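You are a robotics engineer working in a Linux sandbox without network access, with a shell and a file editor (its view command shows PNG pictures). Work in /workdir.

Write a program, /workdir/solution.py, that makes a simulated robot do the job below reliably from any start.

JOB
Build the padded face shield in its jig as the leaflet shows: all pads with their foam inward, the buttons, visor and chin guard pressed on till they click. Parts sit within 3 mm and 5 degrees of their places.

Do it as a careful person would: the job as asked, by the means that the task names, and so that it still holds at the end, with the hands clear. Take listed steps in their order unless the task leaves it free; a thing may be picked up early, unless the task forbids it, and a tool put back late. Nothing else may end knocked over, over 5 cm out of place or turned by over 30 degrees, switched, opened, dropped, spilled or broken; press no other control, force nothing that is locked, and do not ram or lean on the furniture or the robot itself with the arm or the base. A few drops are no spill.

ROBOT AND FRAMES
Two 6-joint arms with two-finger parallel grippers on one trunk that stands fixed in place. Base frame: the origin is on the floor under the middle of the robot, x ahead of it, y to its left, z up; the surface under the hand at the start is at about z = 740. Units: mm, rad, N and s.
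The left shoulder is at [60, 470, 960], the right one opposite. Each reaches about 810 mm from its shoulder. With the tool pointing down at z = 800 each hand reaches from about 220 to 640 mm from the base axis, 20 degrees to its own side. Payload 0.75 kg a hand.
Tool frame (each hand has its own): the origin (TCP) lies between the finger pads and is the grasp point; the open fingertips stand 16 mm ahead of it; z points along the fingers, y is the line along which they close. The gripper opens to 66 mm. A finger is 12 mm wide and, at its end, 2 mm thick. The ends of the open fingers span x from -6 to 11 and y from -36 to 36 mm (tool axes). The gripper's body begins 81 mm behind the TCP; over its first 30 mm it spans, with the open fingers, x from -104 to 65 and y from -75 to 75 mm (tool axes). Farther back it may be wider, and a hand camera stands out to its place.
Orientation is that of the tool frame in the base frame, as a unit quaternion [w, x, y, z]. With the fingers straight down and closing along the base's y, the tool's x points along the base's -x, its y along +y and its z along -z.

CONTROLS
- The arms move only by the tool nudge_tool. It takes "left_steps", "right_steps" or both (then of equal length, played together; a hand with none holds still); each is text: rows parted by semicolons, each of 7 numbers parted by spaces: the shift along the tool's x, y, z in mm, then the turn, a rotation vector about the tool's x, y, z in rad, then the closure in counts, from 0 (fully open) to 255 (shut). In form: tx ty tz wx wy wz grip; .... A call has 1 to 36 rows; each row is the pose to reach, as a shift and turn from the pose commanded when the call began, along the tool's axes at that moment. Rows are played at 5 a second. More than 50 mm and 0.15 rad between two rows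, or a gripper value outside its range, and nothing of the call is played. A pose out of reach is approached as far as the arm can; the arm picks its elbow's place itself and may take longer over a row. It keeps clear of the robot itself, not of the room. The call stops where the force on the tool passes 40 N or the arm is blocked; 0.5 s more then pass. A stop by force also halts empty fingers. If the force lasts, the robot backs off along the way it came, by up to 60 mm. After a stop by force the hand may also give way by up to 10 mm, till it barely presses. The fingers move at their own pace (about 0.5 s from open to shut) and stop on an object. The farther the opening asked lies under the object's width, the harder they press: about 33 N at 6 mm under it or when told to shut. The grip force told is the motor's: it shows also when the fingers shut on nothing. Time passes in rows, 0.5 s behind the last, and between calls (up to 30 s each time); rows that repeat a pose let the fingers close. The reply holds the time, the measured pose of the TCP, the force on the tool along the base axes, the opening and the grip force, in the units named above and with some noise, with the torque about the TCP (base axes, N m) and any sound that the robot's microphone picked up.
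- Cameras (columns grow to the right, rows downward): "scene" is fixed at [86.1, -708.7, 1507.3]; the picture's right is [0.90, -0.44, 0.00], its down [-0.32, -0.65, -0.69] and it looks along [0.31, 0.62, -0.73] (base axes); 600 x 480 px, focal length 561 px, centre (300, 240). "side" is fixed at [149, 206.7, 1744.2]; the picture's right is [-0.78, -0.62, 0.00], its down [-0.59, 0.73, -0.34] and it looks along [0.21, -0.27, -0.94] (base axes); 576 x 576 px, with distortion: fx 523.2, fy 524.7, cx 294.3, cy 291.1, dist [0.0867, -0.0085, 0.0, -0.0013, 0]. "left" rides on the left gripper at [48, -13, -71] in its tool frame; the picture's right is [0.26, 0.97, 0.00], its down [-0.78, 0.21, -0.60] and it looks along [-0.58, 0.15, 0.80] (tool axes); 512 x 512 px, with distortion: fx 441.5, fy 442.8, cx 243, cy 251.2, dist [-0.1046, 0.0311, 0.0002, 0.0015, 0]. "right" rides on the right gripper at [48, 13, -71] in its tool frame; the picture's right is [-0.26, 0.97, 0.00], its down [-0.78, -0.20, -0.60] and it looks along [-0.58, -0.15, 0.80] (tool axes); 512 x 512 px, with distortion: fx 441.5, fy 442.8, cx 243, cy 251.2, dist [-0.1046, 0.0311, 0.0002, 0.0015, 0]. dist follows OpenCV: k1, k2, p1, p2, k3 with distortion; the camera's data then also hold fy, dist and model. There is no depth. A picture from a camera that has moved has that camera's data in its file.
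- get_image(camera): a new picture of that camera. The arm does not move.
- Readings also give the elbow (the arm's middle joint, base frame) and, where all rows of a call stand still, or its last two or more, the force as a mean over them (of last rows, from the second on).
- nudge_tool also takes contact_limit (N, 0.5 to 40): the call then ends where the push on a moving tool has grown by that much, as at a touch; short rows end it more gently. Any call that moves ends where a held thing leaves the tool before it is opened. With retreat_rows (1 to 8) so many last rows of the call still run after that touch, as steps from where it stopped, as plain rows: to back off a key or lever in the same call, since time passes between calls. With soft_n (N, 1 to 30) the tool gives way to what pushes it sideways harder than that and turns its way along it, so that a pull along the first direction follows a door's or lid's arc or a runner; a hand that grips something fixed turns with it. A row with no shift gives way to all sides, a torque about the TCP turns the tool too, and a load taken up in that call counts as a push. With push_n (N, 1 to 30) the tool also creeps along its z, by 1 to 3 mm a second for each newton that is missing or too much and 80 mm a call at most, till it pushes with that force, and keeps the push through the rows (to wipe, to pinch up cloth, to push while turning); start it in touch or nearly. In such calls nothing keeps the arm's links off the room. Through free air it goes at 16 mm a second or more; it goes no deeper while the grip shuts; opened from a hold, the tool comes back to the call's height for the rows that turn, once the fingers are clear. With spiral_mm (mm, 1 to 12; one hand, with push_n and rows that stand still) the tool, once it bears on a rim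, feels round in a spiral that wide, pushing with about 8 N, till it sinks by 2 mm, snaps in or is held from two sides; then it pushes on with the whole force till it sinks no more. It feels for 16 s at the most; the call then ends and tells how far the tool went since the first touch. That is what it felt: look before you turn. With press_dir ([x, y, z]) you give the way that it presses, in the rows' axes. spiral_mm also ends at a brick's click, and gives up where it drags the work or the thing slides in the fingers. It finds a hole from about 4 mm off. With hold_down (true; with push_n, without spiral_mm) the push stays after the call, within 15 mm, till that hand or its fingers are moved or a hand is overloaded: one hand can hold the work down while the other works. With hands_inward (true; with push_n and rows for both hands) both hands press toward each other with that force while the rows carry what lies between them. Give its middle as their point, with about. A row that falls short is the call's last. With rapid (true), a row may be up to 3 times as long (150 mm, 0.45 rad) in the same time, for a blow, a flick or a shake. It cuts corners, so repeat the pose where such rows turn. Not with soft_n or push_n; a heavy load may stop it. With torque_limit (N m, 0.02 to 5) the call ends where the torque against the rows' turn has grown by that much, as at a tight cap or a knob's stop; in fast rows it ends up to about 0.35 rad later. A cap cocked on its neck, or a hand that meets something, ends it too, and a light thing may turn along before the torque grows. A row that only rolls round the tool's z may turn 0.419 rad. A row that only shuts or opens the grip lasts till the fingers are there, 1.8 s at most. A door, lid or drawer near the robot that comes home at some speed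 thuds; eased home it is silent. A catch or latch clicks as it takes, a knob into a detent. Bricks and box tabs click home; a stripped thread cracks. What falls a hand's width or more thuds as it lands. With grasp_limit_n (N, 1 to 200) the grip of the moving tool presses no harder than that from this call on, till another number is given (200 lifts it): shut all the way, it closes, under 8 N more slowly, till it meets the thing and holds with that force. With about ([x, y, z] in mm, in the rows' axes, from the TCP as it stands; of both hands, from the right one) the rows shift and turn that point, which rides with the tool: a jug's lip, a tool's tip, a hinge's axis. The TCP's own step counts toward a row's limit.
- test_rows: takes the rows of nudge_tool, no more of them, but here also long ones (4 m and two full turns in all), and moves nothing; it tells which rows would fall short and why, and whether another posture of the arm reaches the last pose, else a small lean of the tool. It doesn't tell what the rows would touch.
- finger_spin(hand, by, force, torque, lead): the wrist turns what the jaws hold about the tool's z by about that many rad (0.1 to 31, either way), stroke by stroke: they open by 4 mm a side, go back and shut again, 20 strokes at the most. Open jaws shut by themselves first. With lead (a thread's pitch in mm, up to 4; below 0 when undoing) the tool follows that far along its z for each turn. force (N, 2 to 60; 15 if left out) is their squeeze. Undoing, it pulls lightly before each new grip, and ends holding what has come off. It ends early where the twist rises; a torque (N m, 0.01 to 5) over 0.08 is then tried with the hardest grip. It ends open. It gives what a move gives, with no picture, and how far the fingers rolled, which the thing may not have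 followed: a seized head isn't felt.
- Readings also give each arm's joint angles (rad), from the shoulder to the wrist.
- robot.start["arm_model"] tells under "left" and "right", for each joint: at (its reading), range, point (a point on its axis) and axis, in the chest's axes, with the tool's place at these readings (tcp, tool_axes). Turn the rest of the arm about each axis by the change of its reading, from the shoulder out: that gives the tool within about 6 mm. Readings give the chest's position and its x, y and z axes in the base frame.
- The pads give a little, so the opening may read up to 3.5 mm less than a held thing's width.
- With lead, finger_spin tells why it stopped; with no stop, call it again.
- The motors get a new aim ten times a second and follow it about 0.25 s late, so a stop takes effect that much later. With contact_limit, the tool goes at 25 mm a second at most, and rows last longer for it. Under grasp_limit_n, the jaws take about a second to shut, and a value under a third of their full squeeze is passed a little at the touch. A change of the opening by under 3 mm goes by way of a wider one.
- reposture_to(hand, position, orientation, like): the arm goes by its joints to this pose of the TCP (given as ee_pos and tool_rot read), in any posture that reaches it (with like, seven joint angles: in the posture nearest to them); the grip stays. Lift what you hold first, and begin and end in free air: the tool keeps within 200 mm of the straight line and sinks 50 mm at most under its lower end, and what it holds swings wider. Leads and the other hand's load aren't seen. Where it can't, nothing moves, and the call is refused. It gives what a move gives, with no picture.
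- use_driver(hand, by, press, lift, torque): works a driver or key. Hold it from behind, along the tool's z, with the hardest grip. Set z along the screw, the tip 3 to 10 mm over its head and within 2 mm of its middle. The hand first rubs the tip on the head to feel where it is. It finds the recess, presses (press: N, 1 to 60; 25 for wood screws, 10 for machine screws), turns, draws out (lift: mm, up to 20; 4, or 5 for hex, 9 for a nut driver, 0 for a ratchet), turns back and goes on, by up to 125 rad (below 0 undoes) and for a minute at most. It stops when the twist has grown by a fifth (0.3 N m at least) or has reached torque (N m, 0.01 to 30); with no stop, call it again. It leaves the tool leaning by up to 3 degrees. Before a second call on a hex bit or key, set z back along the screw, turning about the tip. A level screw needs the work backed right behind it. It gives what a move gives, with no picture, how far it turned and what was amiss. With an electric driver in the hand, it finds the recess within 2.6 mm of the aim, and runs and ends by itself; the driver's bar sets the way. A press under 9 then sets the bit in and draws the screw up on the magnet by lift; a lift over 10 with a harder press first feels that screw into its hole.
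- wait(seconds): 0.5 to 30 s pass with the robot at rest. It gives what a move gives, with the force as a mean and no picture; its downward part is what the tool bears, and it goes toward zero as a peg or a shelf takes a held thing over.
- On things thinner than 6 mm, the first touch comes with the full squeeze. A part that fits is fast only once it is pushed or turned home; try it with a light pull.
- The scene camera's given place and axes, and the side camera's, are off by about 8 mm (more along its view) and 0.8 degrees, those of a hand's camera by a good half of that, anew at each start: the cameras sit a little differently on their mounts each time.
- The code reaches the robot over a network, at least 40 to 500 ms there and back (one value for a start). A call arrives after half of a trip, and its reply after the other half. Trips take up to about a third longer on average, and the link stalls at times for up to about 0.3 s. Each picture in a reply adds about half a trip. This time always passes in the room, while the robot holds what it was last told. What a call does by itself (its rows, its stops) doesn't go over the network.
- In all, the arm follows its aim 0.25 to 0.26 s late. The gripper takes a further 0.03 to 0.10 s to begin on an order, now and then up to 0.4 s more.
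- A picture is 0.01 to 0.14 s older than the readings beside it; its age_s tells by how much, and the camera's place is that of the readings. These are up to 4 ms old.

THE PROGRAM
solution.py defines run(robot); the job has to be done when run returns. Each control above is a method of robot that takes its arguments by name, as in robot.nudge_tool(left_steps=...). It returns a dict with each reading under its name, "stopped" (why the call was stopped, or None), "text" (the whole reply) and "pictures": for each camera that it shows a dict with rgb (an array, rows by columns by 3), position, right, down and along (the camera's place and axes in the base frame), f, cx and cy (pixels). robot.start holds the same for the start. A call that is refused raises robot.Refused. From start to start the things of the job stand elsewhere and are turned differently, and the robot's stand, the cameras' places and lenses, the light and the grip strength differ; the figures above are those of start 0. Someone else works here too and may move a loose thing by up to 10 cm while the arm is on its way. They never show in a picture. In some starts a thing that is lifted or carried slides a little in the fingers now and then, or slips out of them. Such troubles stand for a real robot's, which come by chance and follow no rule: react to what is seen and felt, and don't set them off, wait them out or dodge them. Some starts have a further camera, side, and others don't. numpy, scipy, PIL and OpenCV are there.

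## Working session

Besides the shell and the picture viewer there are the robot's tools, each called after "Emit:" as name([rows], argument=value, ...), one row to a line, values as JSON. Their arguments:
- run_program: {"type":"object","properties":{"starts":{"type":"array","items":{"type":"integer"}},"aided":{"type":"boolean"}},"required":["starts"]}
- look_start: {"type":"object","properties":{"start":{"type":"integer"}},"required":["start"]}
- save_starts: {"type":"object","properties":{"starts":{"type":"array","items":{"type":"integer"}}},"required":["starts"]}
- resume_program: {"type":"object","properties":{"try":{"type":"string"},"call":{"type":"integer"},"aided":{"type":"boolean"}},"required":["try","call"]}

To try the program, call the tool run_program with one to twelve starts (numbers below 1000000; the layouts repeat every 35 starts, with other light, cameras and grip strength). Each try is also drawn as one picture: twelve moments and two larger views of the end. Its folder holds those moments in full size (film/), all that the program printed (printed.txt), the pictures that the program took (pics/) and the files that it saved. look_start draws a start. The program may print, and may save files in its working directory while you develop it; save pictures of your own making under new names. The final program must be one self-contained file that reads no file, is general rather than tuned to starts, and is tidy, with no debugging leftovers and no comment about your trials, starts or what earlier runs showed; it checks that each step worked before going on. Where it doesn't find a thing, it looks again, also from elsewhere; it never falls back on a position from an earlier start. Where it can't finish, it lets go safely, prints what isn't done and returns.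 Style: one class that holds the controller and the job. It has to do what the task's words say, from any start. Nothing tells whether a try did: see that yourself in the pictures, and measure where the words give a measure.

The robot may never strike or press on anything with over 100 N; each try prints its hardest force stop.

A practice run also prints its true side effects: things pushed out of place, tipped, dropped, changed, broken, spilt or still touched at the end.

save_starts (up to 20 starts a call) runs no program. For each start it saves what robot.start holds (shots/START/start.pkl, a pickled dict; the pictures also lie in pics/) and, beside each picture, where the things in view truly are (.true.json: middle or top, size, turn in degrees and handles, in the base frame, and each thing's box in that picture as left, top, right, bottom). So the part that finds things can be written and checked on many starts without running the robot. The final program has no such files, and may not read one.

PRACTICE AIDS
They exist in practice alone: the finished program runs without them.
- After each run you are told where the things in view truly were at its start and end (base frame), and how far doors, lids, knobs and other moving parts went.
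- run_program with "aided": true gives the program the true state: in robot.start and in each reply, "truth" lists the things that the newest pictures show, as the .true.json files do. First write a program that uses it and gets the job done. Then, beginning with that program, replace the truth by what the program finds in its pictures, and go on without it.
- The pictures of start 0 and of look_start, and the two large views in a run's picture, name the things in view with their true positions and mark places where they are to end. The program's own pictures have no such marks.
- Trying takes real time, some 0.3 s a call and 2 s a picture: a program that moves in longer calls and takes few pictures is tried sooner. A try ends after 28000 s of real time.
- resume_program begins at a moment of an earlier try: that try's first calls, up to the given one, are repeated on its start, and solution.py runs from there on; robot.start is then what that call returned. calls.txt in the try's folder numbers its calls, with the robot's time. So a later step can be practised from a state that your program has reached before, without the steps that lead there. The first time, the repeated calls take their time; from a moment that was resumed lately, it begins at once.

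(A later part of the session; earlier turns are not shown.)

```bash
cd /workdir && ls && wc -l src/* && cat tools/mk.sh && cat src/a_head.py src/b_solids.py src/c_parts.py src/d_arm.py
```

```text
old
pics
runs
shots
solution.py
src
start0
tools
v
  100 src/a_head.py
  122 src/b_solids.py
  166 src/c_parts.py
  137 src/d_arm.py
  168 src/e_vision.py
  143 src/f_find.py
  420 src/g_class.py
  125 src/h_plan.py
  100 src/h_survey.py
  170 src/i_hand.py
  119 src/j_job.py
    4 src/z_run.py
 1774 total
#!/bin/bash
# usage: mk.sh [dev files...]  -> solution.py
cd /workdir; cat src/[a-y]*.py > solution.py
if [ $# -eq 0 ]; then cat src/z_run.py >> solution.py; else for f in "$@"; do cat tools/$f.py >> solution.py; done; fi
python3 -c "import ast;ast.parse(open('solution.py').read())"
"""Builds the padded face shield in its jig with two arms and their hand cameras.

The arms are soft and their readings are off, so everything is measured in pictures: models of the
parts are fitted to the edges that the hand cameras see, and one Kalman filter holds the errors of
the arms and cameras together with the poses of the parts.  Lengths are in mm, angles in rad.
"""

import contextlib
import functools
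import itertools
from types import SimpleNamespace as Record

import cv2
import numpy as np
from scipy import ndimage
from scipy.spatial import ConvexHull, cKDTree
from scipy.spatial.transform import Rotation

TABLE = 740.0


# ---------------------------------------------------------------- poses (4 x 4, single or stacked)

def pose(position=(0, 0, 0), axes=np.eye(3)):
    stack = np.broadcast_shapes(np.shape(position)[:-1], np.shape(axes)[:-2])
    matrix = np.zeros(stack + (4, 4))
    matrix[..., :3, :3], matrix[..., :3, 3], matrix[..., 3, 3] = axes, position, 1
    return matrix


def shift(x, y, z):
    return pose(np.stack(np.broadcast_arrays(x, y, z), -1))


def turn(axis, angle):
    """A pure turn about axis 0, 1 or 2."""
    i, j = (axis + 1) % 3, (axis + 2) % 3
    matrix = np.tile(np.eye(4), np.shape(angle) + (1, 1))
    matrix[..., i, i] = matrix[..., j, j] = np.cos(angle)
    matrix[..., j, i], matrix[..., i, j] = np.sin(angle), -np.sin(angle)
    return matrix


def flat(x, y, z=0.0, yaw=0.0):
    return shift(x, y, z) @ turn(2, yaw)


def inverse(matrix):
    axes = np.swapaxes(matrix[..., :3, :3], -1, -2)
    return pose(-(axes @ matrix[..., :3, 3:])[..., 0], axes)


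def twist(vector):
    """The pose given by a shift and a rotation vector."""
    vector = np.array(vector, float)
    axes = Rotation.from_rotvec(vector[..., 3:].reshape(-1, 3)).as_matrix()
    return pose(vector[..., :3], axes.reshape(vector.shape[:-1] + (3, 3)))


def untwist(matrix):
    turns = Rotation.from_matrix(matrix[..., :3, :3].reshape(-1, 3, 3)).as_rotvec()
    return np.concatenate([matrix[..., :3, 3], turns.reshape(matrix.shape[:-2] + (3,))], -1)


def adjoint(matrix):
    """Takes a small twist about this pose to the frame that the pose is given in."""
    axes = matrix[:3, :3]
    return np.block([[axes, np.cross(matrix[:3, 3], axes.T).T], [np.zeros((3, 3)), axes]])


def carry(matrix, points):
    """Rows of points, moved by a pose."""
    axes = np.swapaxes(matrix[..., :3, :3], -1, -2)
    return np.asarray(points, float) @ axes + matrix[..., None, :3, 3]


def heading(matrix):
    return np.arctan2(matrix[..., 1, 0], matrix[..., 0, 0])


def tilt(matrix):
    return np.arccos(np.clip(matrix[..., 2, 2], -1, 1))


def norm(vector):
    return np.linalg.norm(vector, axis=-1)


def unit(vector):
    return vector / (norm(vector)[..., None] + 1e-12)


def dot(a, b):
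    return np.einsum("...i,...i", a, b)


def grid(*axes):
    return np.stack(np.meshgrid(*axes, indexing="ij"), -1)


# ---------------------------------------------------------------- solids made of convex pieces

COLOURS = {"wood": (190, 150, 95), "board": (205, 203, 185), "blue": (25, 50, 105),
           "green": (25, 105, 35), "red": (140, 22, 18), "yellow": (170, 140, 15),
           "orange": (190, 85, 20), "black": (26, 22, 14), "white": (190, 182, 165),
           "finger": (22, 17, 8), "glass": (135, 125, 100)}
PAINTS = list(COLOURS)
WOOD, BOARD, BLACK, WHITE, FINGER, GLASS = map(
    PAINTS.index, ("wood", "board", "black", "white", "finger", "glass"))


def block(low, high, bevel=0.0):
    """Corner points of a box with bevelled edges."""
    middle, half = np.add(low, high) / 2, np.subtract(high, low) / 2
    signs = np.array(list(itertools.product((-1, 1), repeat=3)))
    insets = bevel * (1 - np.eye(3)) if bevel else np.zeros((1, 3))
    return np.vstack([middle + signs * (half - inset) for inset in insets])


def bar(start, end, width, bottom, top, bevel=0.55):
    """A box that stands on the line between two points of the plane."""
    along = np.subtract(end, start)
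    place = flat(*start, 0, np.arctan2(along[1], along[0]))
    return carry(place, block((0, -width / 2, bottom), (norm(along), width / 2, top), bevel))


def lathe(middle, profile, sides=20):
    """A round piece from (radius, height) pairs."""
    angles = np.arange(sides) * 2 * np.pi / sides
    return np.array([(middle[0] + r * np.cos(a), middle[1] + r * np.sin(a), z)
                     for r, z in profile for a in angles])


def arc(radii, heights, half_angle, count, centre=0.0):
    """A wall of straight pieces along an arc that bulges toward +x."""
    angles = np.linspace(-half_angle, half_angle, count + 1)
    return [np.array([(centre + r * np.cos(a), r * np.sin(a), z)
                      for r, z, a in itertools.product(radii, heights, ends)])
            for ends in zip(angles, angles[1:])]


def mirrored(pieces):
    return list(pieces) + [piece * (1, -1, 1) for piece in pieces]


def thinned(points, spacing):
    return points[np.unique(np.round(points / spacing), axis=0, return_index=True)[1]]


def convex(points):
    """Corners and planes of the points' hull, the plane of the largest face first."""
    hull = ConvexHull(points)
    a, b, c = points[hull.simplices.T]
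    planes, face = np.unique(hull.equations.round(5), axis=0, return_inverse=True)
    areas = np.bincount(face.ravel(), norm(np.cross(b - a, c - a)))
    return Record(corners=points[hull.vertices], planes=planes[np.argsort(-areas)])


def hull_edges(points, spacing):
    """Rows of: a point on an edge of the hull, the edge's way, the normals of its two faces."""
    hull, rows = ConvexHull(points), []
    normals = hull.equations[:, :3]
    for i, k in itertools.product(range(len(normals)), range(3)):
        j = hull.neighbors[i, k]
        if j > i and normals[i] @ normals[j] < 0.9999:
            a, b = points[np.delete(hull.simplices[i], k)]
            count, way = max(1, round(norm(b - a) / spacing)), unit(b - a)
            rows += [(a + (b - a) * (n + 0.5) / count, way, normals[i], normals[j])
                     for n in range(count)]
    return np.array(rows)


def solid(spacing, lowest_edge=-np.inf, **painted):
    """A model from lists of convex pieces, each under the name of its paint."""
    pieces = [piece for group in painted.values() for piece in group]
    paints = np.array([PAINTS.index(paint) for paint, group in painted.items() for _ in group])
    planes = [convex(piece).planes for piece in pieces]
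    middles = np.array([(piece.min(0) + piece.max(0)) / 2 for piece in pieces])
    edges = [hull_edges(piece, spacing) for piece in pieces]
    edge_paints, edges = np.repeat(paints, [len(rows) for rows in edges]), np.vstack(edges)
    used = edges[:, 0, 2] > lowest_edge
    return Record(pieces=pieces, paints=paints, middles=middles, hull=convex(np.vstack(pieces)),
                  radii=np.array([norm(p - middle).max() for p, middle in zip(pieces, middles)]),
                  planes=np.array([np.resize(p, (max(map(len, planes)), 4)) for p in planes], "f4"),
                  points=edges[used, 0], ways=edges[used, 1], faces=edges[used, 2:],
                  edge_paints=edge_paints[used], cloud=thinned(edges[:, 0], 1.3 * spacing))


def cast(bodies, rays):
    """Depth, paint and index of the first body on each ray; bodies: (solid, pose in the camera)."""
    depth, ways = np.full(len(rays), np.inf), unit(rays)
    paint, owner = np.zeros(len(rays), int), np.full(len(rays), -1)
    for index, (body, place) in enumerate(bodies):
        middles = carry(place, body.middles)
        ray, piece = np.nonzero(ways @ middles.T > np.sqrt(np.maximum(
            dot(middles, middles) - body.radii ** 2, 0)) - 1e3 * (norm(middles) < body.radii))
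        planes = (body.planes @ inverse(place)).astype("f4").T
        for some in (planes[:, :6], planes) if len(ray) else ():
            (x, y, z, outside), (u, v, w) = some.take(piece, 2), rays.T.astype("f4").take(ray, 1)
            slope = x * u + y * v + z * w
            crossing = -outside / np.where(slope == 0, 1e-9, slope)
            enter = np.where(slope < 0, crossing, 0).max(0)
            hits = enter < np.minimum(np.where(slope < 0, np.inf, crossing).min(0), depth[ray])
            hits = np.flatnonzero(hits)[np.argsort(-enter[hits])]
            ray, piece, enter = ray[hits], piece[hits], enter[hits]
        if len(ray):
            depth[ray], paint[ray], owner[ray] = enter, body.paints[piece], index
    return depth, paint, owner


def distance_to(shape, places, cloud, cap=30.0):
    """How near the cloud of points comes to a convex shape, at each of its places."""
    corners = carry(places, shape.corners)
    low, high = corners.min(1) - cap, corners.max(1) + cap
    cloud = cloud[((cloud > low.min(0)) & (cloud < high.max(0))).all(1)]
    i, j = np.nonzero(((cloud > low[:, None]) & (cloud < high[:, None])).all(2))
    local = np.einsum("nk,nkj->nj", cloud[j] - places[i, :3, 3], places[i, :3, :3])
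    least = np.full(len(places), cap)
    np.minimum.at(least, i, (local @ shape.planes[:, :3].T + shape.planes[:, 3]).max(1))
    return least


# ---------------------------------------------------------------- the jig and the parts

PLATE = 8.0                       # thickness of the jig's plate
RADIUS = 96.4                     # of the frame's channel and the chin guard
PIN, BEND, BROW = np.array([(-68.0, 72.0), (33.9, 72.0), (76.0, 30.0)])
DIAGONAL = (BEND + BROW) / 2
STRAP_BACK = -37.9
CLIP_ROOF = 13.9                  # the height in a pad at which it rests on the band


def jig_solid():
    def guide(x, y, yaw):
        profile = ((0, 0), (0, 3.2), (2.8, 7.4), (8.7, 7.4), (8.7, 0))
        points = [(a, b, z) for a, z in profile for b in (-6.9, 6.9)]
        return carry(flat(x, y, PLATE, yaw), points)

    support = block((-115.4, 21.15, PLATE), (-99.7, 28.85, PLATE + 7.8), 1.3)
    return solid(2.0, lowest_edge=3.0, board=[block((-122.5, -110, 0), (122.5, 110, PLATE), 1.5)],
                 red=[guide(103.7, 0, 0)]
                 + mirrored([guide(-37.5, 74.5, np.pi / 2), guide(-77.9, 72, np.pi), support]))


def nubs(middle, way, top):
    """The two stops on a band between which a pad sits."""
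    return [bar(middle + side * 7.9 * unit(way), middle + side * 11.8 * unit(way), 3.3, top - 1,
                top + 2.8) for side in (-1, 1)]


def frame_solid():
    def strut(start, angle):
        return bar(start, (4 + 94.4 * np.cos(angle), 94.4 * np.sin(angle)), 3.6, 0, 8.1)

    half = [bar((-54.4, 72), BEND, 3.3, 0, 16), bar(PIN, (-52.4, 72), 3.3, 0, 7.8),
            bar(BEND, BROW, 3.3, 0, 16), *nubs(DIAGONAL, BROW - BEND, 16),
            *nubs(np.array([4.0, 72.0]), BEND - PIN, 16), strut(BEND, 1.177), strut(BROW, 0.394),
            lathe(PIN, ((6.5, 0), (7.3, 0.8), (7.3, 7), (6.5, 7.8))),
            lathe(PIN, ((2.8, 3), (2.8, 25.6), (1.6, 26.8)), 12),
            carry(flat(4, 0, 0, 1.221), block((RADIUS - 3.6, 1.35, 0), (RADIUS + 3.7, 4.2, 11.2)))]
    channel = [piece for radii, top in (((-3.6, -2.6), 17.3), ((2.4, 3.5), 13.4), ((-3, 3), 3))
               for piece in arc(np.add(radii, RADIUS), (0, top), 1.221, 10, 4)]
    brow = [bar(BROW * (1, -1), BROW, 3.3, 0, 16), *nubs(BROW * (1, 0), BROW * (0, 1), 16)]
    return solid(2.0, blue=mirrored(half) + brow + channel)


def strap_solid():
    ring, bend = np.array([0.0, 72.0]), np.array([STRAP_BACK, 33.0])
    half = [bar(ring + 5 * unit(bend - ring), bend, 3.2, 0, 11.8), lathe(ring, ((7.3, 0), (7.3, 12)))]
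    back = [bar(bend * (1, -1), bend, 3.2, 0, 11.8), *nubs(bend * (1, 0), ring, 11.8)]
    return solid(1.5, green=mirrored(half) + back)


def pad_solid(half_length, paint):
    """The clip's middle is the origin; the foam is on the +y side."""
    clip = [block((-6.8, -3.9, CLIP_ROOF), (6.8, 3.9, 17.6), 0.45),
            *mirrored([block((-6.8, 1.9, 4), (6.8, 3.9, 16))])]
    foam = [block((-half_length, 3.9, 0), (half_length, 14, 17), 2.05)]
    return solid(1.0, white=clip, **{paint: foam})


def button_solid():
    return solid(1.0, red=[lathe((0, 0), ((8.5, 0), (8.5, 12), (7.7, 12.8)), 40)])


def visor_solid():
    return solid(3.0, glass=arc((95.4, 96.6), (-0.3, 160.3), 1.222, 30, -RADIUS))


def guard_solid():
    return solid(1.5, orange=arc((RADIUS - 3.86, RADIUS + 3.86), (0, 14.9), 0.733, 6, -RADIUS))


def grips(spots, height, lowest, spins=(0,), skews=()):
    """Ways to hold a part. Spots: x, y, the yaw of the fingers' plane, the width, the opening, a cost.

    The fingers lean about their closing line, pass through the spot at this height and end just
    above the lowest level. A round part may be held at any of the spins about its axis. A light
    part may be taken askew across its narrow side: the fingers turn it square as they close.
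    """
    rows = np.array([(*spot, flip, lean) for spot in spots for flip in (0, np.pi)
                     for lean in np.radians(np.arange(-49, 50, 7))])
    x, y, yaw, width, opening, cost, flip, lean = rows.T
    beyond = (height - lowest - 5 * np.abs(np.sin(lean))) / np.cos(lean)
    tools = (flat(x, y, height, yaw + flip + np.array([*spins, *skews])[:, None])
             @ turn(1, np.pi + lean) @ shift(-3, 0, beyond - 16))
    return Record(tools=tools, square=len(spins), width=width, opening=opening,
                  cost=cost + (lean / 0.6) ** 2, skew_cost=np.where(width == width.min(), 5, np.inf))


def on_arc(angles, radius, width, opening):
    return [(radius * np.cos(a) - RADIUS, radius * np.sin(a), a + np.pi / 2, width, opening,
             3 * a * a)
            for a in angles]


def both_sides(spots):
    return spots + [(x, -y, -yaw, *rest) for x, y, yaw, *rest in spots]


def kind(body, paint, area, count=1, landmark=False, arched=False, in_view=0.8, **handling):
    """Area: about how much of its paint shows from above. Landmarks are tracked in every picture."""
    return Record(solid=body, paint=paint, area=area, count=count, landmark=landmark, arched=arched,
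                  in_view=in_view, **handling)


def pad_kind(half_length, paint, count):
    spots = [(0, 5, 0, 18, 30, 0), (0, 11.5, np.pi / 2, 2 * half_length, 2 * half_length + 12, 2)]
    return kind(pad_solid(half_length, paint), paint, 28 * half_length, count,
                grips=grips(spots, 11, 4, skews=(-0.3, 0.3)), keys=[(-7, 0, 3), (7, 0, 3)])


def part_kinds():
    """For each kind: its model, how it may be held, and the points that have to meet their places."""
    frame_spots = both_sides([(x, 72, 0, 3.3, 18, 1) for x in (-16, 4, 20)]
                             + [(*DIAGONAL, -np.pi / 4, 3.3, 14, 0)]) + [(76, 0, np.pi / 2, 3.3, 14, 0)]
    strap_spots = both_sides([(-20, 51.4, 0.8, 3.2, 18, 1), (STRAP_BACK, 0, np.pi / 2, 3.2, 18, 0)])[:3]
    return {
        "jig": kind(jig_solid(), "board", 45000, landmark=True, in_view=0.6),
        "frame": kind(frame_solid(), "blue", 4000, landmark=True, grips=grips(frame_spots, 10, 3),
                      keys=[(104, 0, 0), (-68, 72, 0), (-68, -72, 0)]),
        "strap": kind(strap_solid(), "green", 1400, landmark=True, in_view=0.9,
                      grips=grips(strap_spots, 8, 2),
                      keys=[(0, 72, 0), (0, -72, 0), (STRAP_BACK, 0, 0)]),
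        "button": kind(button_solid(), "red", 330, 2, keys=[(0, 0, 0)],
                       grips=grips([(0, 0, 0, 17, 30, 0)], 8, 2.5, np.arange(6) * np.pi / 6)),
        "wide pad": pad_kind(18, "black", 4),
        "temple pad": pad_kind(12, "yellow", 2),
        "visor": kind(visor_solid(), "glass", 11000, arched=True,
                      grips=grips(on_arc(np.linspace(-0.9, 0.9, 7), 96, 1.5, 22), 150, 141),
                      keys=[(0, 0, 0), (-63, 90, 0), (-63, -90, 0)]),
        "chin guard": kind(guard_solid(), "orange", 1900, arched=True, in_view=0.9,
                           grips=grips(on_arc(np.linspace(-0.61, 0.61, 6), 95.7, 7.7, 22), 9, 2.5),
                           keys=[(0, 0, 0), (-25, 64, 0), (-25, -64, 0)])}


def leaflet_steps():
    """Each part with what it sits on, and its pose there.

    Gate: the height above that pose at which it has to be in line to go on.
    Snap: the most force that a part which snaps on may be given.
    Rubs: how far it is pushed to and fro to find its place between two stops.
    Cants: poses from which it falls into place when it is let go; they lengthen the arm's reach.
    """
    def seat(name, base, place, gate, snap=0, rubs=(), doubt=0.6, hover=18, play=2.2, cants=()):
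        return Record(name=name, base=base, place=place, gate=gate, snap=snap, rubs=rubs, doubt=doubt,
                      hover=hover, play=play, cants=[np.eye(4), *cants], part=None)

    def pad(name, base, band, middle, yaw):
        corners = {end: shift(6.8 * end, 0, CLIP_ROOF) for end in (-1, 1)}
        cants = [corner @ turn(1, end * angle) @ inverse(corner)
                 for end, corner in corners.items() for angle in (0.09, 0.18, 0.27)]
        return seat(name, base, flat(*middle, band - CLIP_ROOF, yaw), 9.9,
                    rubs=(2.5, -2.5, 4.5, -4.5, 6.5, -6.5, 0), cants=cants)

    return [seat("frame", "jig", shift(-1.5, 0, PLATE), 7.4, doubt=1.3),
            seat("strap", "frame", shift(PIN[0], 0, 7.8), 19, play=5),
            *[seat("button", "frame", shift(PIN[0], side * PIN[1], 19.8), 7, 16) for side in (1, -1)],
            pad("wide pad", "frame", 16, (BROW[0], 0), np.pi / 2),
            pad("wide pad", "frame", 16, DIAGONAL, 3 * np.pi / 4),
            pad("wide pad", "frame", 16, DIAGONAL * (1, -1), np.pi / 4),
            pad("wide pad", "strap", 11.8, (STRAP_BACK, 0), -np.pi / 2),
            pad("temple pad", "frame", 16, (4, 72), np.pi),
            pad("temple pad", "frame", 16, (4, -72), 0),
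            seat("visor", "frame", shift(4 + RADIUS, 0, 3), 14.3, 28, hover=43),
            seat("chin guard", "visor", shift(0, 0, 152), 8, 28)]


# ---------------------------------------------------------------- the arms

UPPER_ARM, FOREARM, HAND = np.array([60.0, 0.0, 300.0]), 300.0, 200.0
FULL_REACH = 601.0                # of the wrist from the shoulder
FINGERTIPS = shift(3, 0, 13)      # where the fingers bear on a part, in the tool frame
CLOSURES = ((0, 10, 19, 35, 50, 66), (255, 220, 180, 120, 60, 0))   # opening against counts
OPEN, SHUT = 66.0, 0.0
SHELF = (183.0, 833.0)            # x and z of the front edge of the robot's body
PEDESTAL = (1155.0, 0.42)         # height of the tip, and slope, of a cone round an arm's foot
JOINT_LIMITS = np.array([3.05, 1.22, 2.9, 3.05, 2.19, 3.05])
STIFFNESS = np.array([200, 330, 300, 30, 45, 15]) * 1000.0          # N mm per rad

# What the filter holds for an arm, and how far each entry may be off.
OFFSETS, SAG, BASE, FLANGE, DRIFT, MOUNT = (slice(a, b) for a, b in itertools.pairwise(
    (0, 6, 9, 15, 21, 27, 33)))
DRIFT_SPREAD = np.repeat((0.7, 0.004), 3)
ARM_SPREAD = np.r_[[0.04] * 6, [0.012] * 3, np.repeat((3, 0.006, 1.5, 0.01), 3), DRIFT_SPREAD,
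                   3.2, 3.2, 6.5, [0.005] * 3]


def shoulder(side):
    """Side is -1 for the left arm and 1 for the right."""
    return np.array([60.0, -470.0 * side, 960.0])


def forward(side, joints):
    """The poses of the forearm (at the wrist) and of the tool."""
    waist, lift, elbow, roll, pitch, spin = np.moveaxis(joints, -1, 0)
    forearm = (pose(shoulder(side)) @ turn(2, side * waist) @ turn(1, lift) @ pose(UPPER_ARM)
               @ turn(1, elbow) @ shift(0, 0, FOREARM))
    wrist = turn(2, side * roll) @ turn(1, pitch) @ turn(2, side * spin)
    return forearm, forearm @ wrist @ shift(0, 0, HAND)


def wrist_from_shoulder(side, tools):
    return tools[..., :3, 3] - HAND * tools[..., :3, 2] - shoulder(side)


def backward(side, tools):
    """The joints for tool poses; one out of reach is approached as far as it can be."""
    wrist = wrist_from_shoulder(side, tools)
    far, upper = np.clip(norm(wrist), 60, FULL_REACH), norm(UPPER_ARM)
    crook = np.arctan2(UPPER_ARM[0], UPPER_ARM[2])
    waist = np.arctan2(wrist[..., 1], wrist[..., 0])
    lift = (np.arctan2(norm(wrist[..., :2]), wrist[..., 2]) - crook
            - np.arccos((upper ** 2 + far ** 2 - FOREARM ** 2) / (2 * upper * far)))
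    elbow = crook + np.arccos((far ** 2 - upper ** 2 - FOREARM ** 2) / (2 * upper * FOREARM))
    rest = inverse(turn(2, waist) @ turn(1, lift + elbow)) @ tools
    return np.stack([side * waist, lift, elbow, side * np.arctan2(rest[..., 1, 2], rest[..., 0, 2]),
                     tilt(rest), side * np.arctan2(rest[..., 2, 1], -rest[..., 2, 0])], -1)


def levers(joints):
    """How hard the arm's own weight turns each joint."""
    lift, elbow, pitch = joints[..., 1], joints[..., 2], joints[..., 4]
    hand = np.sin(lift + elbow + pitch)
    fore = np.sin(lift + elbow) + 0.4 * hand
    return np.stack([np.sin(lift + 0.2) + 0.7 * fore, fore, hand], -1) @ np.eye(6)[[1, 2, 4]]


def joint_errors(errors, joints):
    """How far the true joints lie from their readings: offsets, and sag under the arm's weight."""
    return errors[..., OFFSETS] + errors[..., SAG] @ np.eye(6)[[1, 2, 4]] * levers(joints)


def droop(joints):
    """How far each joint would rest from its aim if it had no friction."""
    hanging = np.sin(joints[1] + joints[2]) * np.sin(joints[3]) * np.sin(joints[4])
    return np.array([0, 2 + 14 * levers(joints)[1], 8, -10 * hanging, 0, 0]) / 1000


def stiction(joints):
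    """How far short of that friction lets each joint stop."""
    return np.array([2.8, 3.3 + 9.8 * abs(levers(joints)[1]), 7, 2, 3.4, 2]) / 1000


def aim_for(joints, change):
    """The aim that turns the joints by this much, against their friction and the arm's weight."""
    band = stiction(joints + change)
    share = np.interp(abs(change) / band, (0, 0.016, 0.075, 0.2, 0.6, 2), (0, 0.48, 0.68, 0.8, 0.92, 1))
    return joints + change + np.sign(change) * share * band - droop(joints + change)


def give(side, joints, force):
    """How far beyond their places the joints must aim for the fingertips to exert this force."""
    tips = (forward(side, joints + 1e-4 * np.eye(7, 6, -1))[1] @ FINGERTIPS)[:, :3, 3]
    return (tips[1:] - tips[0]) / 1e-4 @ force / STIFFNESS


def strain(side, tools, joints):
    """How awkward each posture is; infinite where the arm should not go."""
    far = norm(wrist_from_shoulder(side, tools))
    waist, lift, elbow, roll, pitch, spin = np.moveaxis(joints, -1, 0)
    allowed = ((far < 598) & (abs(waist) < 1.9) & (lift > -1.5) & (lift < 1.215) & (elbow < 2.7)
               & (abs(roll) < 1.6) & (pitch > 0.3) & (pitch < 2.1) & (abs(spin) < 2.92))
    cost = ((np.maximum(far - 560, 0) / 32) ** 2 + (np.maximum(0.8 - pitch, 0) / 0.4) ** 2
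            + (np.maximum(lift - 1.13, 0) / 0.035) ** 2 + (roll / 1.5) ** 2
            + (np.maximum(abs(spin) - 2.6, 0) / 0.3) ** 2)
    return np.where(allowed, cost, np.inf)


def room_to_body(side, tools):
    """How far the hand stays from the robot's own body, which the arm would not come nearer to."""
    points, (tip, slope) = carry(tools, HAND_CLOUD), PEDESTAL
    cone = norm((points - shoulder(side))[..., :2]) + slope * (points[..., 2] - tip)
    return np.minimum((points[..., ::2] - SHELF).max(-1) + 8, cone).min(-1)


def finger_pieces(opening, margin=0.0):
    """The two fingers, each a wedge."""
    sections = ((16, (-1.85 - margin, 8.15 + margin), (0, 1.6 + margin / 2)),
                (-60, (-28.1 - margin, 23.6 + margin), (7, 33.85 + margin)))
    return mirrored([np.array([(x, opening / 2 + y, z) for z, xs, ys in sections
                               for x in xs for y in ys])])


@functools.lru_cache(maxsize=None)
def fingers_solid(opening):
    return solid(1.5, finger=finger_pieces(opening))


@functools.lru_cache(maxsize=None)
def finger_shapes(opening):
    return [convex(piece) for piece in finger_pieces(opening, 1.5)]


HAND_SHAPES = [convex(block(*corners)) for corners in (
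    ((-104, -35, -111), (65, 35, -81)), ((-35, -75, -111), (40, 75, -62)),
    ((38, -28, -81), (60, 28, -62)), ((-60, -50, -230), (45, 50, -111)))]
FOREARM_SHAPE = convex(block((-35, -45, -FOREARM), (35, 45, 20)))
HAND_CLOUD = np.vstack([hull_edges(shape.corners, 20)[:, 0]
                        for shape in HAND_SHAPES + finger_shapes(OPEN)])
HAND_SOLID = solid(50, finger=[shape.corners for shape in HAND_SHAPES])
FOREARM_SOLID = solid(50, finger=[FOREARM_SHAPE.corners])
FOREARM_CLOUD = hull_edges(FOREARM_SHAPE.corners, 25)[:, 0]
```

```bash
cd /workdir && cat src/g_class.py
```

```text
# ---------------------------------------------------------------- the controller and the job

ON_TABLE = (0.15, 0.002)          # how far a resting part may be off in height and in tilt
MODEL_ERROR = np.diag(np.repeat((0.12, 0.0012), 3) ** 2)
JOLT = np.array([0.5, 0.1, 0.5, 0.005, 0.03, 0.005])  # how far a part may shift in the fingers
SLIDE = np.array([4, 0.5, 4, 0.03, 0.2, 0.03])        # and how far it may slide there
SUBSETS = np.array(list(itertools.product((False, True), repeat=6)))
RELEASES = np.array([6.0, 8.0, 10.0])                 # by which the fingers may open to let go
APPROACH = np.array([0, 35, 70])[:, None, None]     # heights at which a grip is checked
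PLATE_GRID = grid(np.linspace(-120, 120, 13), np.linspace(-120, 120, 13), [0]).reshape(-1, 3)
QUARTERS = np.array([(330, -200), (330, -470), (620, -470), (620, -200), (330, 280), (620, 280)])
RASTER = grid((450, 300, 600), np.arange(-500, 401, 150)).reshape(-1, 2)
LOW_THINGS = TABLE + 12           # the level that a hand on its way takes for the ground
AWKWARD = 12                      # the cost of a carry above which a stopover is considered
HOPELESS = 100                    # the cost of what cannot be done
MOST_STOPOVERS = 4                # for one part
MOST_SETBACKS = 8                 # in one step
ASIDE = shift((0, 0, 0, 0, 1.2, 0, -1.2), (0, 0, 1.2, -1.2, 0, 0, 0), 0)   # tries at a gate
ARC_AXIS = shift(-RADIUS, 0, 0)   # of the visor and the chin guard, in their own frames
UPWARD = shift(0, 0, 1) - np.eye(4)


def require(condition, trouble):
    """Ends a step that has not worked."""
    if not condition:
        raise RuntimeError(trouble)


def raised(place, height):
    return place + np.multiply.outer(height, UPWARD)


def planar(distance, angle):
    """The spread of a resting part that may be off by this distance and angle."""
    return np.array([distance, distance, ON_TABLE[0], ON_TABLE[1], ON_TABLE[1], angle])


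def sideways_doubt(keys, spread):
    """How far a part's keys may be off across its own z, as a standard deviation."""
    slopes = np.array([adjoint(pose(-np.array(key)))[:2] for key in keys])
    return np.sqrt(np.linalg.eigvalsh(slopes @ spread @ slopes.transpose(0, 2, 1)).max())


def read_tool(reply, hand):
    axes = Rotation.from_quat(np.roll(reply[f"{hand}_tool_rot"], -1)).as_matrix()
    return pose(reply[f"{hand}_ee_pos"], axes)


def read_eye(picture):
    u, _, v = np.linalg.svd(np.transpose([picture[axis] for axis in ("right", "down", "along")]))
    return pose(picture["position"], u @ v)


class ShieldBuilder:
    """Finds the parts, and fits them one after the other as the leaflet shows."""

    def __init__(self, robot):
        self.robot, self.kinds = robot, part_kinds()
        self.state, self.spread = np.zeros(0), np.zeros((0, 0))
        self.things, self.leads, self.seats, self.surveyed = [], {}, leaflet_steps(), False
        self.snaps, self.setbacks, self.chance = 0, 0, np.random.default_rng(0)
        self.tops, self.clutter = MAP[..., -1, 2], np.zeros((0, 3))
        self.arms = [self.new_arm("left", -1), self.new_arm("right", 1)]

    # ------------------------------------------------------------ what is known

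    def new_slot(self, spread):
        """Makes room in the filter for entries with these standard deviations."""
        slot = slice(len(self.state), len(self.state) + len(spread))
        self.state = np.pad(self.state, (0, len(spread)))
        self.spread = np.pad(self.spread, (0, len(spread)))
        self.spread[slot, slot] = np.diag(np.square(spread))
        return slot

    def new_arm(self, name, side):
        start = self.robot.start
        tool = read_tool(start, name)
        joints = backward(side, tool)
        return Record(name=name, side=side, slot=self.new_slot(ARM_SPREAD), joints=joints,
                      camera=inverse(tool) @ read_eye(start["pictures"][name]),
                      view=read_view(start["pictures"][name]), aim=joints - droop(joints),
                      aim_known=False, opening=OPEN, gap=start[f"{name}_finger_gap"], load=None,
                      least_gap=0, mounted=False, stations=[])

    def new_thing(self, name, place, spread):
        thing = Record(slot=self.new_slot(spread), name=name, kind=self.kinds[name], place=place,
                       solid=self.kinds[name].solid, holder=None, base=None, fitted=False,
                       stopovers=0)
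        self.things.append(thing)
        return thing

    def forget(self, thing):
        self.leads[thing.name] = self.middle(thing)
        self.anchor(thing, thing.place)
        self.things.remove(thing)

    def named(self, name):
        return [thing for thing in self.things if thing.name == name]

    def links(self, arm, joints=None, state=None):
        """The true poses of the forearm and of the tool at these joint readings."""
        joints = arm.joints if joints is None else joints
        errors = (self.state if state is None else state)[..., arm.slot]
        forearm, tool = forward(arm.side, joints + joint_errors(errors, joints))
        base = pose(shoulder(arm.side)) @ twist(errors[..., BASE]) @ pose(-shoulder(arm.side))
        return base @ forearm, base @ tool @ twist(errors[..., FLANGE] + errors[..., DRIFT])

    def tool(self, arm, joints=None, state=None):
        return self.links(arm, joints, state)[1]

    def eye(self, arm, joints=None, state=None):
        errors = (self.state if state is None else state)[..., arm.slot]
        return self.tool(arm, joints, state) @ arm.camera @ twist(errors[..., MOUNT])

    def postures(self, arm, tools):
        """The joint readings that put the tool truly at these poses, and their strain."""
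        errors = self.state[arm.slot]
        base = pose(shoulder(arm.side)) @ twist(errors[BASE]) @ pose(-shoulder(arm.side))
        bare = inverse(base) @ tools @ inverse(twist(errors[FLANGE] + errors[DRIFT]))
        true = backward(arm.side, bare)
        joints = true - joint_errors(errors, true - joint_errors(errors, true))
        return joints, strain(arm.side, bare, joints)

    def where(self, thing, state=None):
        own = thing.place @ twist((self.state if state is None else state)[..., thing.slot])
        if thing.holder:
            return self.tool(thing.holder, state=state) @ own
        return self.where(thing.base, state) @ own if thing.base else own

    def middle(self, thing):
        """The point of the table under a thing's middle."""
        return carry(self.where(thing), thing.solid.middles).mean(0)[:2]

    def anchor(self, thing, place, holder=None, base=None):
        """Forgets what was known of a thing's pose, and puts it in a hand, on a base or by itself."""
        thing.place, thing.holder, thing.base = place, holder, base
        self.state[thing.slot] = self.spread[thing.slot] = self.spread[:, thing.slot] = 0
        for arm in self.arms:
            if arm is holder or arm.load is thing:
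                arm.load = thing if arm is holder else None

    def loosen(self, thing, spread, about=np.eye(4)):
        """Allows for a move of the thing, along and about the axes of a pose in its own frame."""
        moves = adjoint(about) * spread
        self.spread[thing.slot, thing.slot] += moves @ moves.T

    def linearised(self, function):
        """A pose that is a function of the filter's state, and its twist for each entry of that."""
        nudge, size = 1e-5, len(self.state)
        poses = function(self.state + nudge * np.eye(size + 1, size, -1))
        return poses[0], untwist(inverse(poses[0]) @ poses[1:]).T / nudge

    def note_tool(self, arm, tool):
        """Takes in a reading of the tool's pose. What was learnt of its drift fades as it moves."""
        joints = backward(arm.side, tool)
        kept = np.exp(-norm(joints - arm.joints) / 0.5)
        drift = np.arange(len(self.state))[arm.slot][DRIFT]
        self.state[drift] *= kept
        self.spread[drift] *= kept
        self.spread[:, drift] *= kept
        self.spread[drift, drift] += (1 - kept ** 2) * DRIFT_SPREAD ** 2
        arm.joints = joints

    def note(self, reply):
        for arm in self.arms:
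            self.note_tool(arm, read_tool(reply, arm.name))
            arm.gap = reply[f"{arm.name}_finger_gap"]
        self.snaps += "snap" in reply["text"]
        return reply

    # ------------------------------------------------------------ looking

    def bodies(self, arm, without=None, joints=None):
        """All that this hand's camera may see, as solids with their poses in its frame."""
        other = self.other(arm)
        forearm, tool = self.links(other)
        bodies = [(fingers_solid(round(arm.gap * 2) / 2), self.tool(arm, joints)),
                  (fingers_solid(round(other.gap * 2) / 2), tool), (HAND_SOLID, tool),
                  (FOREARM_SOLID, forearm)]
        bodies += [(thing.solid, self.where(thing)) for thing in self.things if thing is not without]
        to_eye = inverse(self.eye(arm, joints))
        return [(body, to_eye @ place) for body, place in bodies]

    def measure(self, arm, body, world_pose, others, tries=1, search=None, share=0.0):
        """Fits a body whose pose is a function of the filter's state, and learns from a good fit."""
        seen, slopes = self.linearised(lambda state: inverse(self.eye(arm, state=state))
                                       @ world_pose(state))
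        shared = self.spread @ slopes.T
        search = slopes @ shared if search is None else search
        found = best_fit(arm.view, body, seen, search, others, tries)
        if found:
            found.good = found.good and found.share > share
        if found and found.good:
            soften = np.linalg.inv(np.eye(6) + found.told @ MODEL_ERROR)
            told, pull = soften @ found.told, soften @ found.pull
            gain = shared @ np.linalg.inv(np.eye(6) + told @ slopes @ shared)
            self.state += gain @ pull
            self.spread -= gain @ told @ shared.T
            self.spread = (self.spread + self.spread.T) / 2
        return found

    def track(self, arm, thing, **how):
        """Whether the hand's newest picture shows the thing; None if it cannot tell."""
        others = self.bodies(arm, without=thing)
        found = self.measure(arm, thing.solid, lambda state: self.where(thing, state), others, **how)
        if found and thing.kind.arched and not (how or thing.fitted) and found.share < 0.88:
            if found.count > 35 and self.turn_along(arm, thing, others, found.count + 25):
                return self.track(arm, thing, tries=1)
        return found and found.good

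    def turn_along(self, arm, thing, others, least):
        """Turns an arched part along its arc if at least so many points of its outline fit then.

        Most of them fit however it is turned; only its ends tell.
        """
        seen, slopes = self.linearised(lambda state: inverse(self.eye(arm, state=state))
                                       @ self.where(thing, state))
        along = adjoint(ARC_AXIS) @ (0, 0, 0, 0, 0, 0.03)
        spread = slopes @ self.spread @ slopes.T + np.outer(along, along)
        turns = ARC_AXIS @ turn(2, np.arange(-5, 6) * 0.07) @ inverse(ARC_AXIS)
        fits = [fit(arm.view, thing.solid, seen @ move, spread, others) for move in turns]
        counts = [found.count if found and found.good and found.share > 0.85 else 0 for found in fits]
        if max(counts) >= least:
            error = twist(self.state[thing.slot])
            thing.place = thing.place @ error @ turns[np.argmax(counts)] @ inverse(error)
            self.loosen(thing, planar(1, 0.04), ARC_AXIS)
        return max(counts) >= least

    def snap(self, arm):
        picture = self.robot.get_image(camera=arm.name)["pictures"][arm.name]
        self.note_tool(arm, read_eye(picture) @ inverse(arm.camera))
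        arm.view = read_view(picture)

    def look(self, arm, *wanted):
        """Takes a picture, and tracks these things and the landmarks in it. Tells which were seen."""
        self.snap(arm)
        seen = [self.track(arm, thing) for thing in wanted]
        for thing in self.things:
            if thing not in wanted and not thing.holder and (thing.kind.landmark or not thing.base):
                self.track(arm, thing)
        return seen

    def refind(self, arm, thing, spread, about=np.eye(4)):
        """Searches the picture for a thing that may have moved. What was known holds if that fails."""
        before = self.spread.copy()
        self.loosen(thing, spread, about)
        found = self.track(arm, thing, tries=16, share=0.75)
        self.spread = self.spread if found else before
        return found

    def find_mount(self, arm):
        """Learns from the open fingers how the camera sits on the hand."""
        found = self.measure(arm, fingers_solid(OPEN), lambda state: self.tool(arm, state=state), [],
                             tries=24, share=0.85)
        arm.mounted = bool(found and found.good)

    def viewpoints(self, arm, target, distances, slants):
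        """Clear postures in which the camera looks at a point, and how awkward each is."""
        way, slant, roll, far = grid(np.arange(12) * np.pi / 6, slants, np.arange(12) * np.pi / 6,
                                     distances).reshape(-1, 4).T
        tools = (pose(target) @ turn(2, way) @ turn(1, np.pi - slant) @ turn(2, roll)
                 @ shift(0, 0, -far) @ inverse(arm.camera @ turn(0, 0.1)))
        joints, costs = self.postures(arm, tools)
        joints, costs = joints[costs < 3], costs[costs < 3]
        clear = self.path_room(arm, joints, self.obstacles(arm)) > 24 if len(joints) else []
        return joints[clear], costs[clear]

    def relation(self, thing, base):
        """A part's pose on a base, and its covariance."""
        relative, slopes = self.linearised(lambda state: inverse(self.where(base, state))
                                           @ self.where(thing, state))
        return relative, slopes @ self.spread @ slopes.T

    def watch(self, arm, thing, base):
        """Takes the camera to where it tells most about how a part lies over its base."""
        relative, spread = self.relation(thing, base)
        known = np.linalg.inv(spread + MODEL_ERROR)

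        def doubt_after(joints):
            spread = 0
            for body, to_part in ((thing, np.eye(6)), (base, adjoint(inverse(relative)))):
                place = inverse(self.eye(arm, joints)) @ self.where(body)
                slopes = outline(arm.view, body.solid, place, self.bodies(arm, body, joints)).slopes
                told = slopes.T @ slopes * (len(slopes) > 20) + np.diag(np.repeat((1e-3, 9), 3))
                spread += to_part @ (np.linalg.inv(told) + MODEL_ERROR) @ to_part.T
            return sideways_doubt(thing.kind.keys, np.linalg.inv(known + np.linalg.inv(spread)))

        target = carry(self.where(thing), thing.kind.keys).mean(0)
        distances = 0.25 * norm(thing.solid.hull.corners).max() + np.array([155, 195, 240, 295])
        joints, costs = self.viewpoints(arm, target, distances, (0.4, 0.75, 1.05, 1.3))
        costs[norm(self.eye(arm, joints)[:, :3, 3] - self.eye(arm)[:3, 3]) < 60] += 30
        some = self.chance.permutation(len(costs))[:36]
        best = sorted(some, key=lambda i: doubt_after(joints[i]) * (20 + costs[i]))[:4]
        return any(self.travel(arm, self.tool(arm, joints[i])) for i in best)

    # ------------------------------------------------------------ moving

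    def play(self, arm, aims, pace=1.0):
        """Leads the arm's aim through these joint angles."""
        path = [arm.aim]
        for aim in np.clip(aims, -JOINT_LIMITS, JOINT_LIMITS):
            tools = forward(arm.side, np.linspace(path[-1], aim, 21))[1]
            steps = 20 * untwist(inverse(tools[:-1]) @ tools[1:])
            rows = max(norm(steps[:, :3]).max() / 44, norm(steps[:, 3:]).max() / 0.13) / pace
            path += list(np.linspace(path[-1], aim, int(rows) + 2)[1:])
        closure = round(np.interp(arm.opening, *CLOSURES))
        for first in range(0, len(path) - 1, 18):
            tools = forward(arm.side, np.array(path[first:first + 19]))[1]
            rows = ";".join(" ".join(f"{value:.5f}" for value in row) + f" {closure}"
                            for row in untwist(inverse(tools[0]) @ tools[1:]))
            reply = self.note(self.robot.nudge_tool(**{f"{arm.name}_steps": rows}))
            arm.aim = path[first:first + 19][-1]
            if reply["stopped"] or "out of reach" in reply["text"]:
                arm.aim, arm.aim_known = arm.joints, False
                raise RuntimeError(f"the {arm.name} arm was stopped: {reply['stopped'] or 'out of reach'}")
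        require(not self.has_dropped(arm), f"the {arm.name} hand has lost its part")

    def has_dropped(self, arm):
        return arm.load and arm.gap < arm.least_gap

    def reset_aim(self, arm):
        """Gives the arm an absolute pose, so that its aim is known again. Needs free air."""
        tool = forward(arm.side, arm.aim)[1]
        self.note(self.robot.reposture_to(
            hand=arm.name, position=tool[:3, 3].tolist(), like=np.insert(arm.aim, 2, 0).tolist(),
            orientation=np.roll(Rotation.from_matrix(tool[:3, :3]).as_quat(), 1).tolist()))
        arm.aim_known = True

    def fingers(self, arm, opening):
        arm.opening = opening
        self.play(arm, [aim_for(arm.joints, 0)] * 3)

    def step(self, arm, change, push=0.0):
        """Turns the joints by this much, and pushes down with this force."""
        aim = aim_for(arm.joints, change) + give(arm.side, arm.joints, (0, 0, -push))
        self.play(arm, [aim], pace=0.4)

    def correction(self, arm, goal, keys):
        """The turns of the joints that bring the keys (points of the tool) nearest to the goal.

        A joint that is moved lands a little off, so only those are moved that are worth it.
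        Gives the turns, and the size of the error that there is now.
        """
        joints = self.postures(arm, goal)[0]
        tools = self.tool(arm, np.vstack([joints + 1e-4 * np.eye(6), arm.joints]))
        errors = (carry(tools, keys) - carry(goal, keys)) * (1, 1, 0.25) / np.sqrt(len(keys))
        errors = np.c_[errors.reshape(7, -1), 20 * untwist(inverse(goal) @ tools)[:, 3:]]
        slopes, off = errors[:6].T / 1e-4, arm.joints - joints
        changes = -(np.linalg.pinv(slopes * SUBSETS[:, None], 1e-6) @ (slopes @ off)) * SUBSETS
        scatter = SUBSETS * (0.0005 + 0.12 * stiction(joints)) * norm(slopes.T)
        costs = (norm((off + changes) @ slopes.T) ** 2 + norm(scatter) ** 2
                 + (10 * norm(changes + off * SUBSETS)) ** 2)
        return changes[np.argmin(costs)], norm(errors[6])

    def settle(self, arm, goal, keys, tolerance=0.45, rounds=8):
        """Brings the tool to the goal in free air. Gives the error that is left."""
        for done in range(rounds + 1):
            change, error = self.correction(arm, goal, keys)
            if error < tolerance or not change.any() or done == rounds:
                return error
            self.step(arm, change * (0.8 if error < 1.5 else 1))

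    # ------------------------------------------------------------ keeping clear

    def other(self, arm):
        return self.arms[arm is self.arms[0]]

    def obstacles(self, arm, without=None, arms=True):
        """Points on everything that this arm must not touch."""
        forearm, tool = self.links(self.other(arm))
        clouds = [carry(self.where(thing), thing.solid.cloud) for thing in self.things
                  if thing.holder is not arm and thing is not without]
        if not self.named("visor"):
            clouds.append(ROOF)
        if arms:
            clouds += [carry(tool, HAND_CLOUD), carry(forearm, FOREARM_CLOUD)]
        return np.vstack([self.clutter, *clouds])

    def room(self, arm, joints, opening, cloud):
        """For each posture, the free room round the fingers and round the rest of the arm."""
        forearm, tool = self.links(arm, joints)
        fingers = [distance_to(shape, tool, cloud) for shape in finger_shapes(round(opening))]
        bulk = [distance_to(FOREARM_SHAPE, forearm, cloud),
                room_to_body(arm.side, forward(arm.side, joints)[1])]
        for shape in HAND_SHAPES:
            bulk += [distance_to(shape, tool, cloud),
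                     carry(tool, shape.corners)[..., 2].min(1) - TABLE - PLATE / 2]
        return np.min(fingers, 0), np.min(bulk, 0)

    def path_room(self, arm, joints, cloud):
        """The free room round the arm and its load at each posture."""
        tool = self.tool(arm, joints)
        rooms = [*self.room(arm, joints, arm.gap, cloud), carry(tool, [(3, 0, 16)])[:, 0, 2] - LOW_THINGS]
        if arm.load:
            places = tool @ inverse(self.tool(arm)) @ self.where(arm.load)
            hull = arm.load.solid.hull
            rooms += [distance_to(hull, places, cloud),
                      carry(places, hull.corners)[..., 2].min(1) - LOW_THINGS]
        return np.min(rooms, 0)

    def travel(self, arm, goal):
        """Takes the tool to a pose, rising on the way as far as is needed to stay clear."""
        cloud, here, end = self.obstacles(arm), self.tool(arm), self.postures(arm, goal)[0]
        wanted = min(20, *self.path_room(arm, np.array([arm.joints, end]), cloud) - 1)
        lowest, routes = min(here[2, 3], goal[2, 3]), []
        for level in lowest + np.array([0, 30, 60, 100, 150, 200, 260, 330]):
            tops = [raised(p, max(level - p[2, 3], 0)) for p in (here, goal)]
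            stops = [arm.joints, *self.postures(arm, np.array(tops))[0], end]
            path = np.vstack([np.linspace(a, b, int(abs(b - a).max() / 0.04) + 2)
                              for a, b in itertools.pairwise(stops)])
            routes.append((self.path_room(arm, path, cloud).min(), stops))
            if routes[-1][0] >= wanted:
                break
        room, stops = max(routes, key=lambda route: route[0])
        if room < min(wanted, 4):
            return False
        aims = [aim_for(a, b - a) for a, b in itertools.pairwise(stops) if abs(b - a).max() > 0.003]
        if aims:
            self.play(arm, aims, pace=0.7 if arm.load else 1.0)
        return True
```

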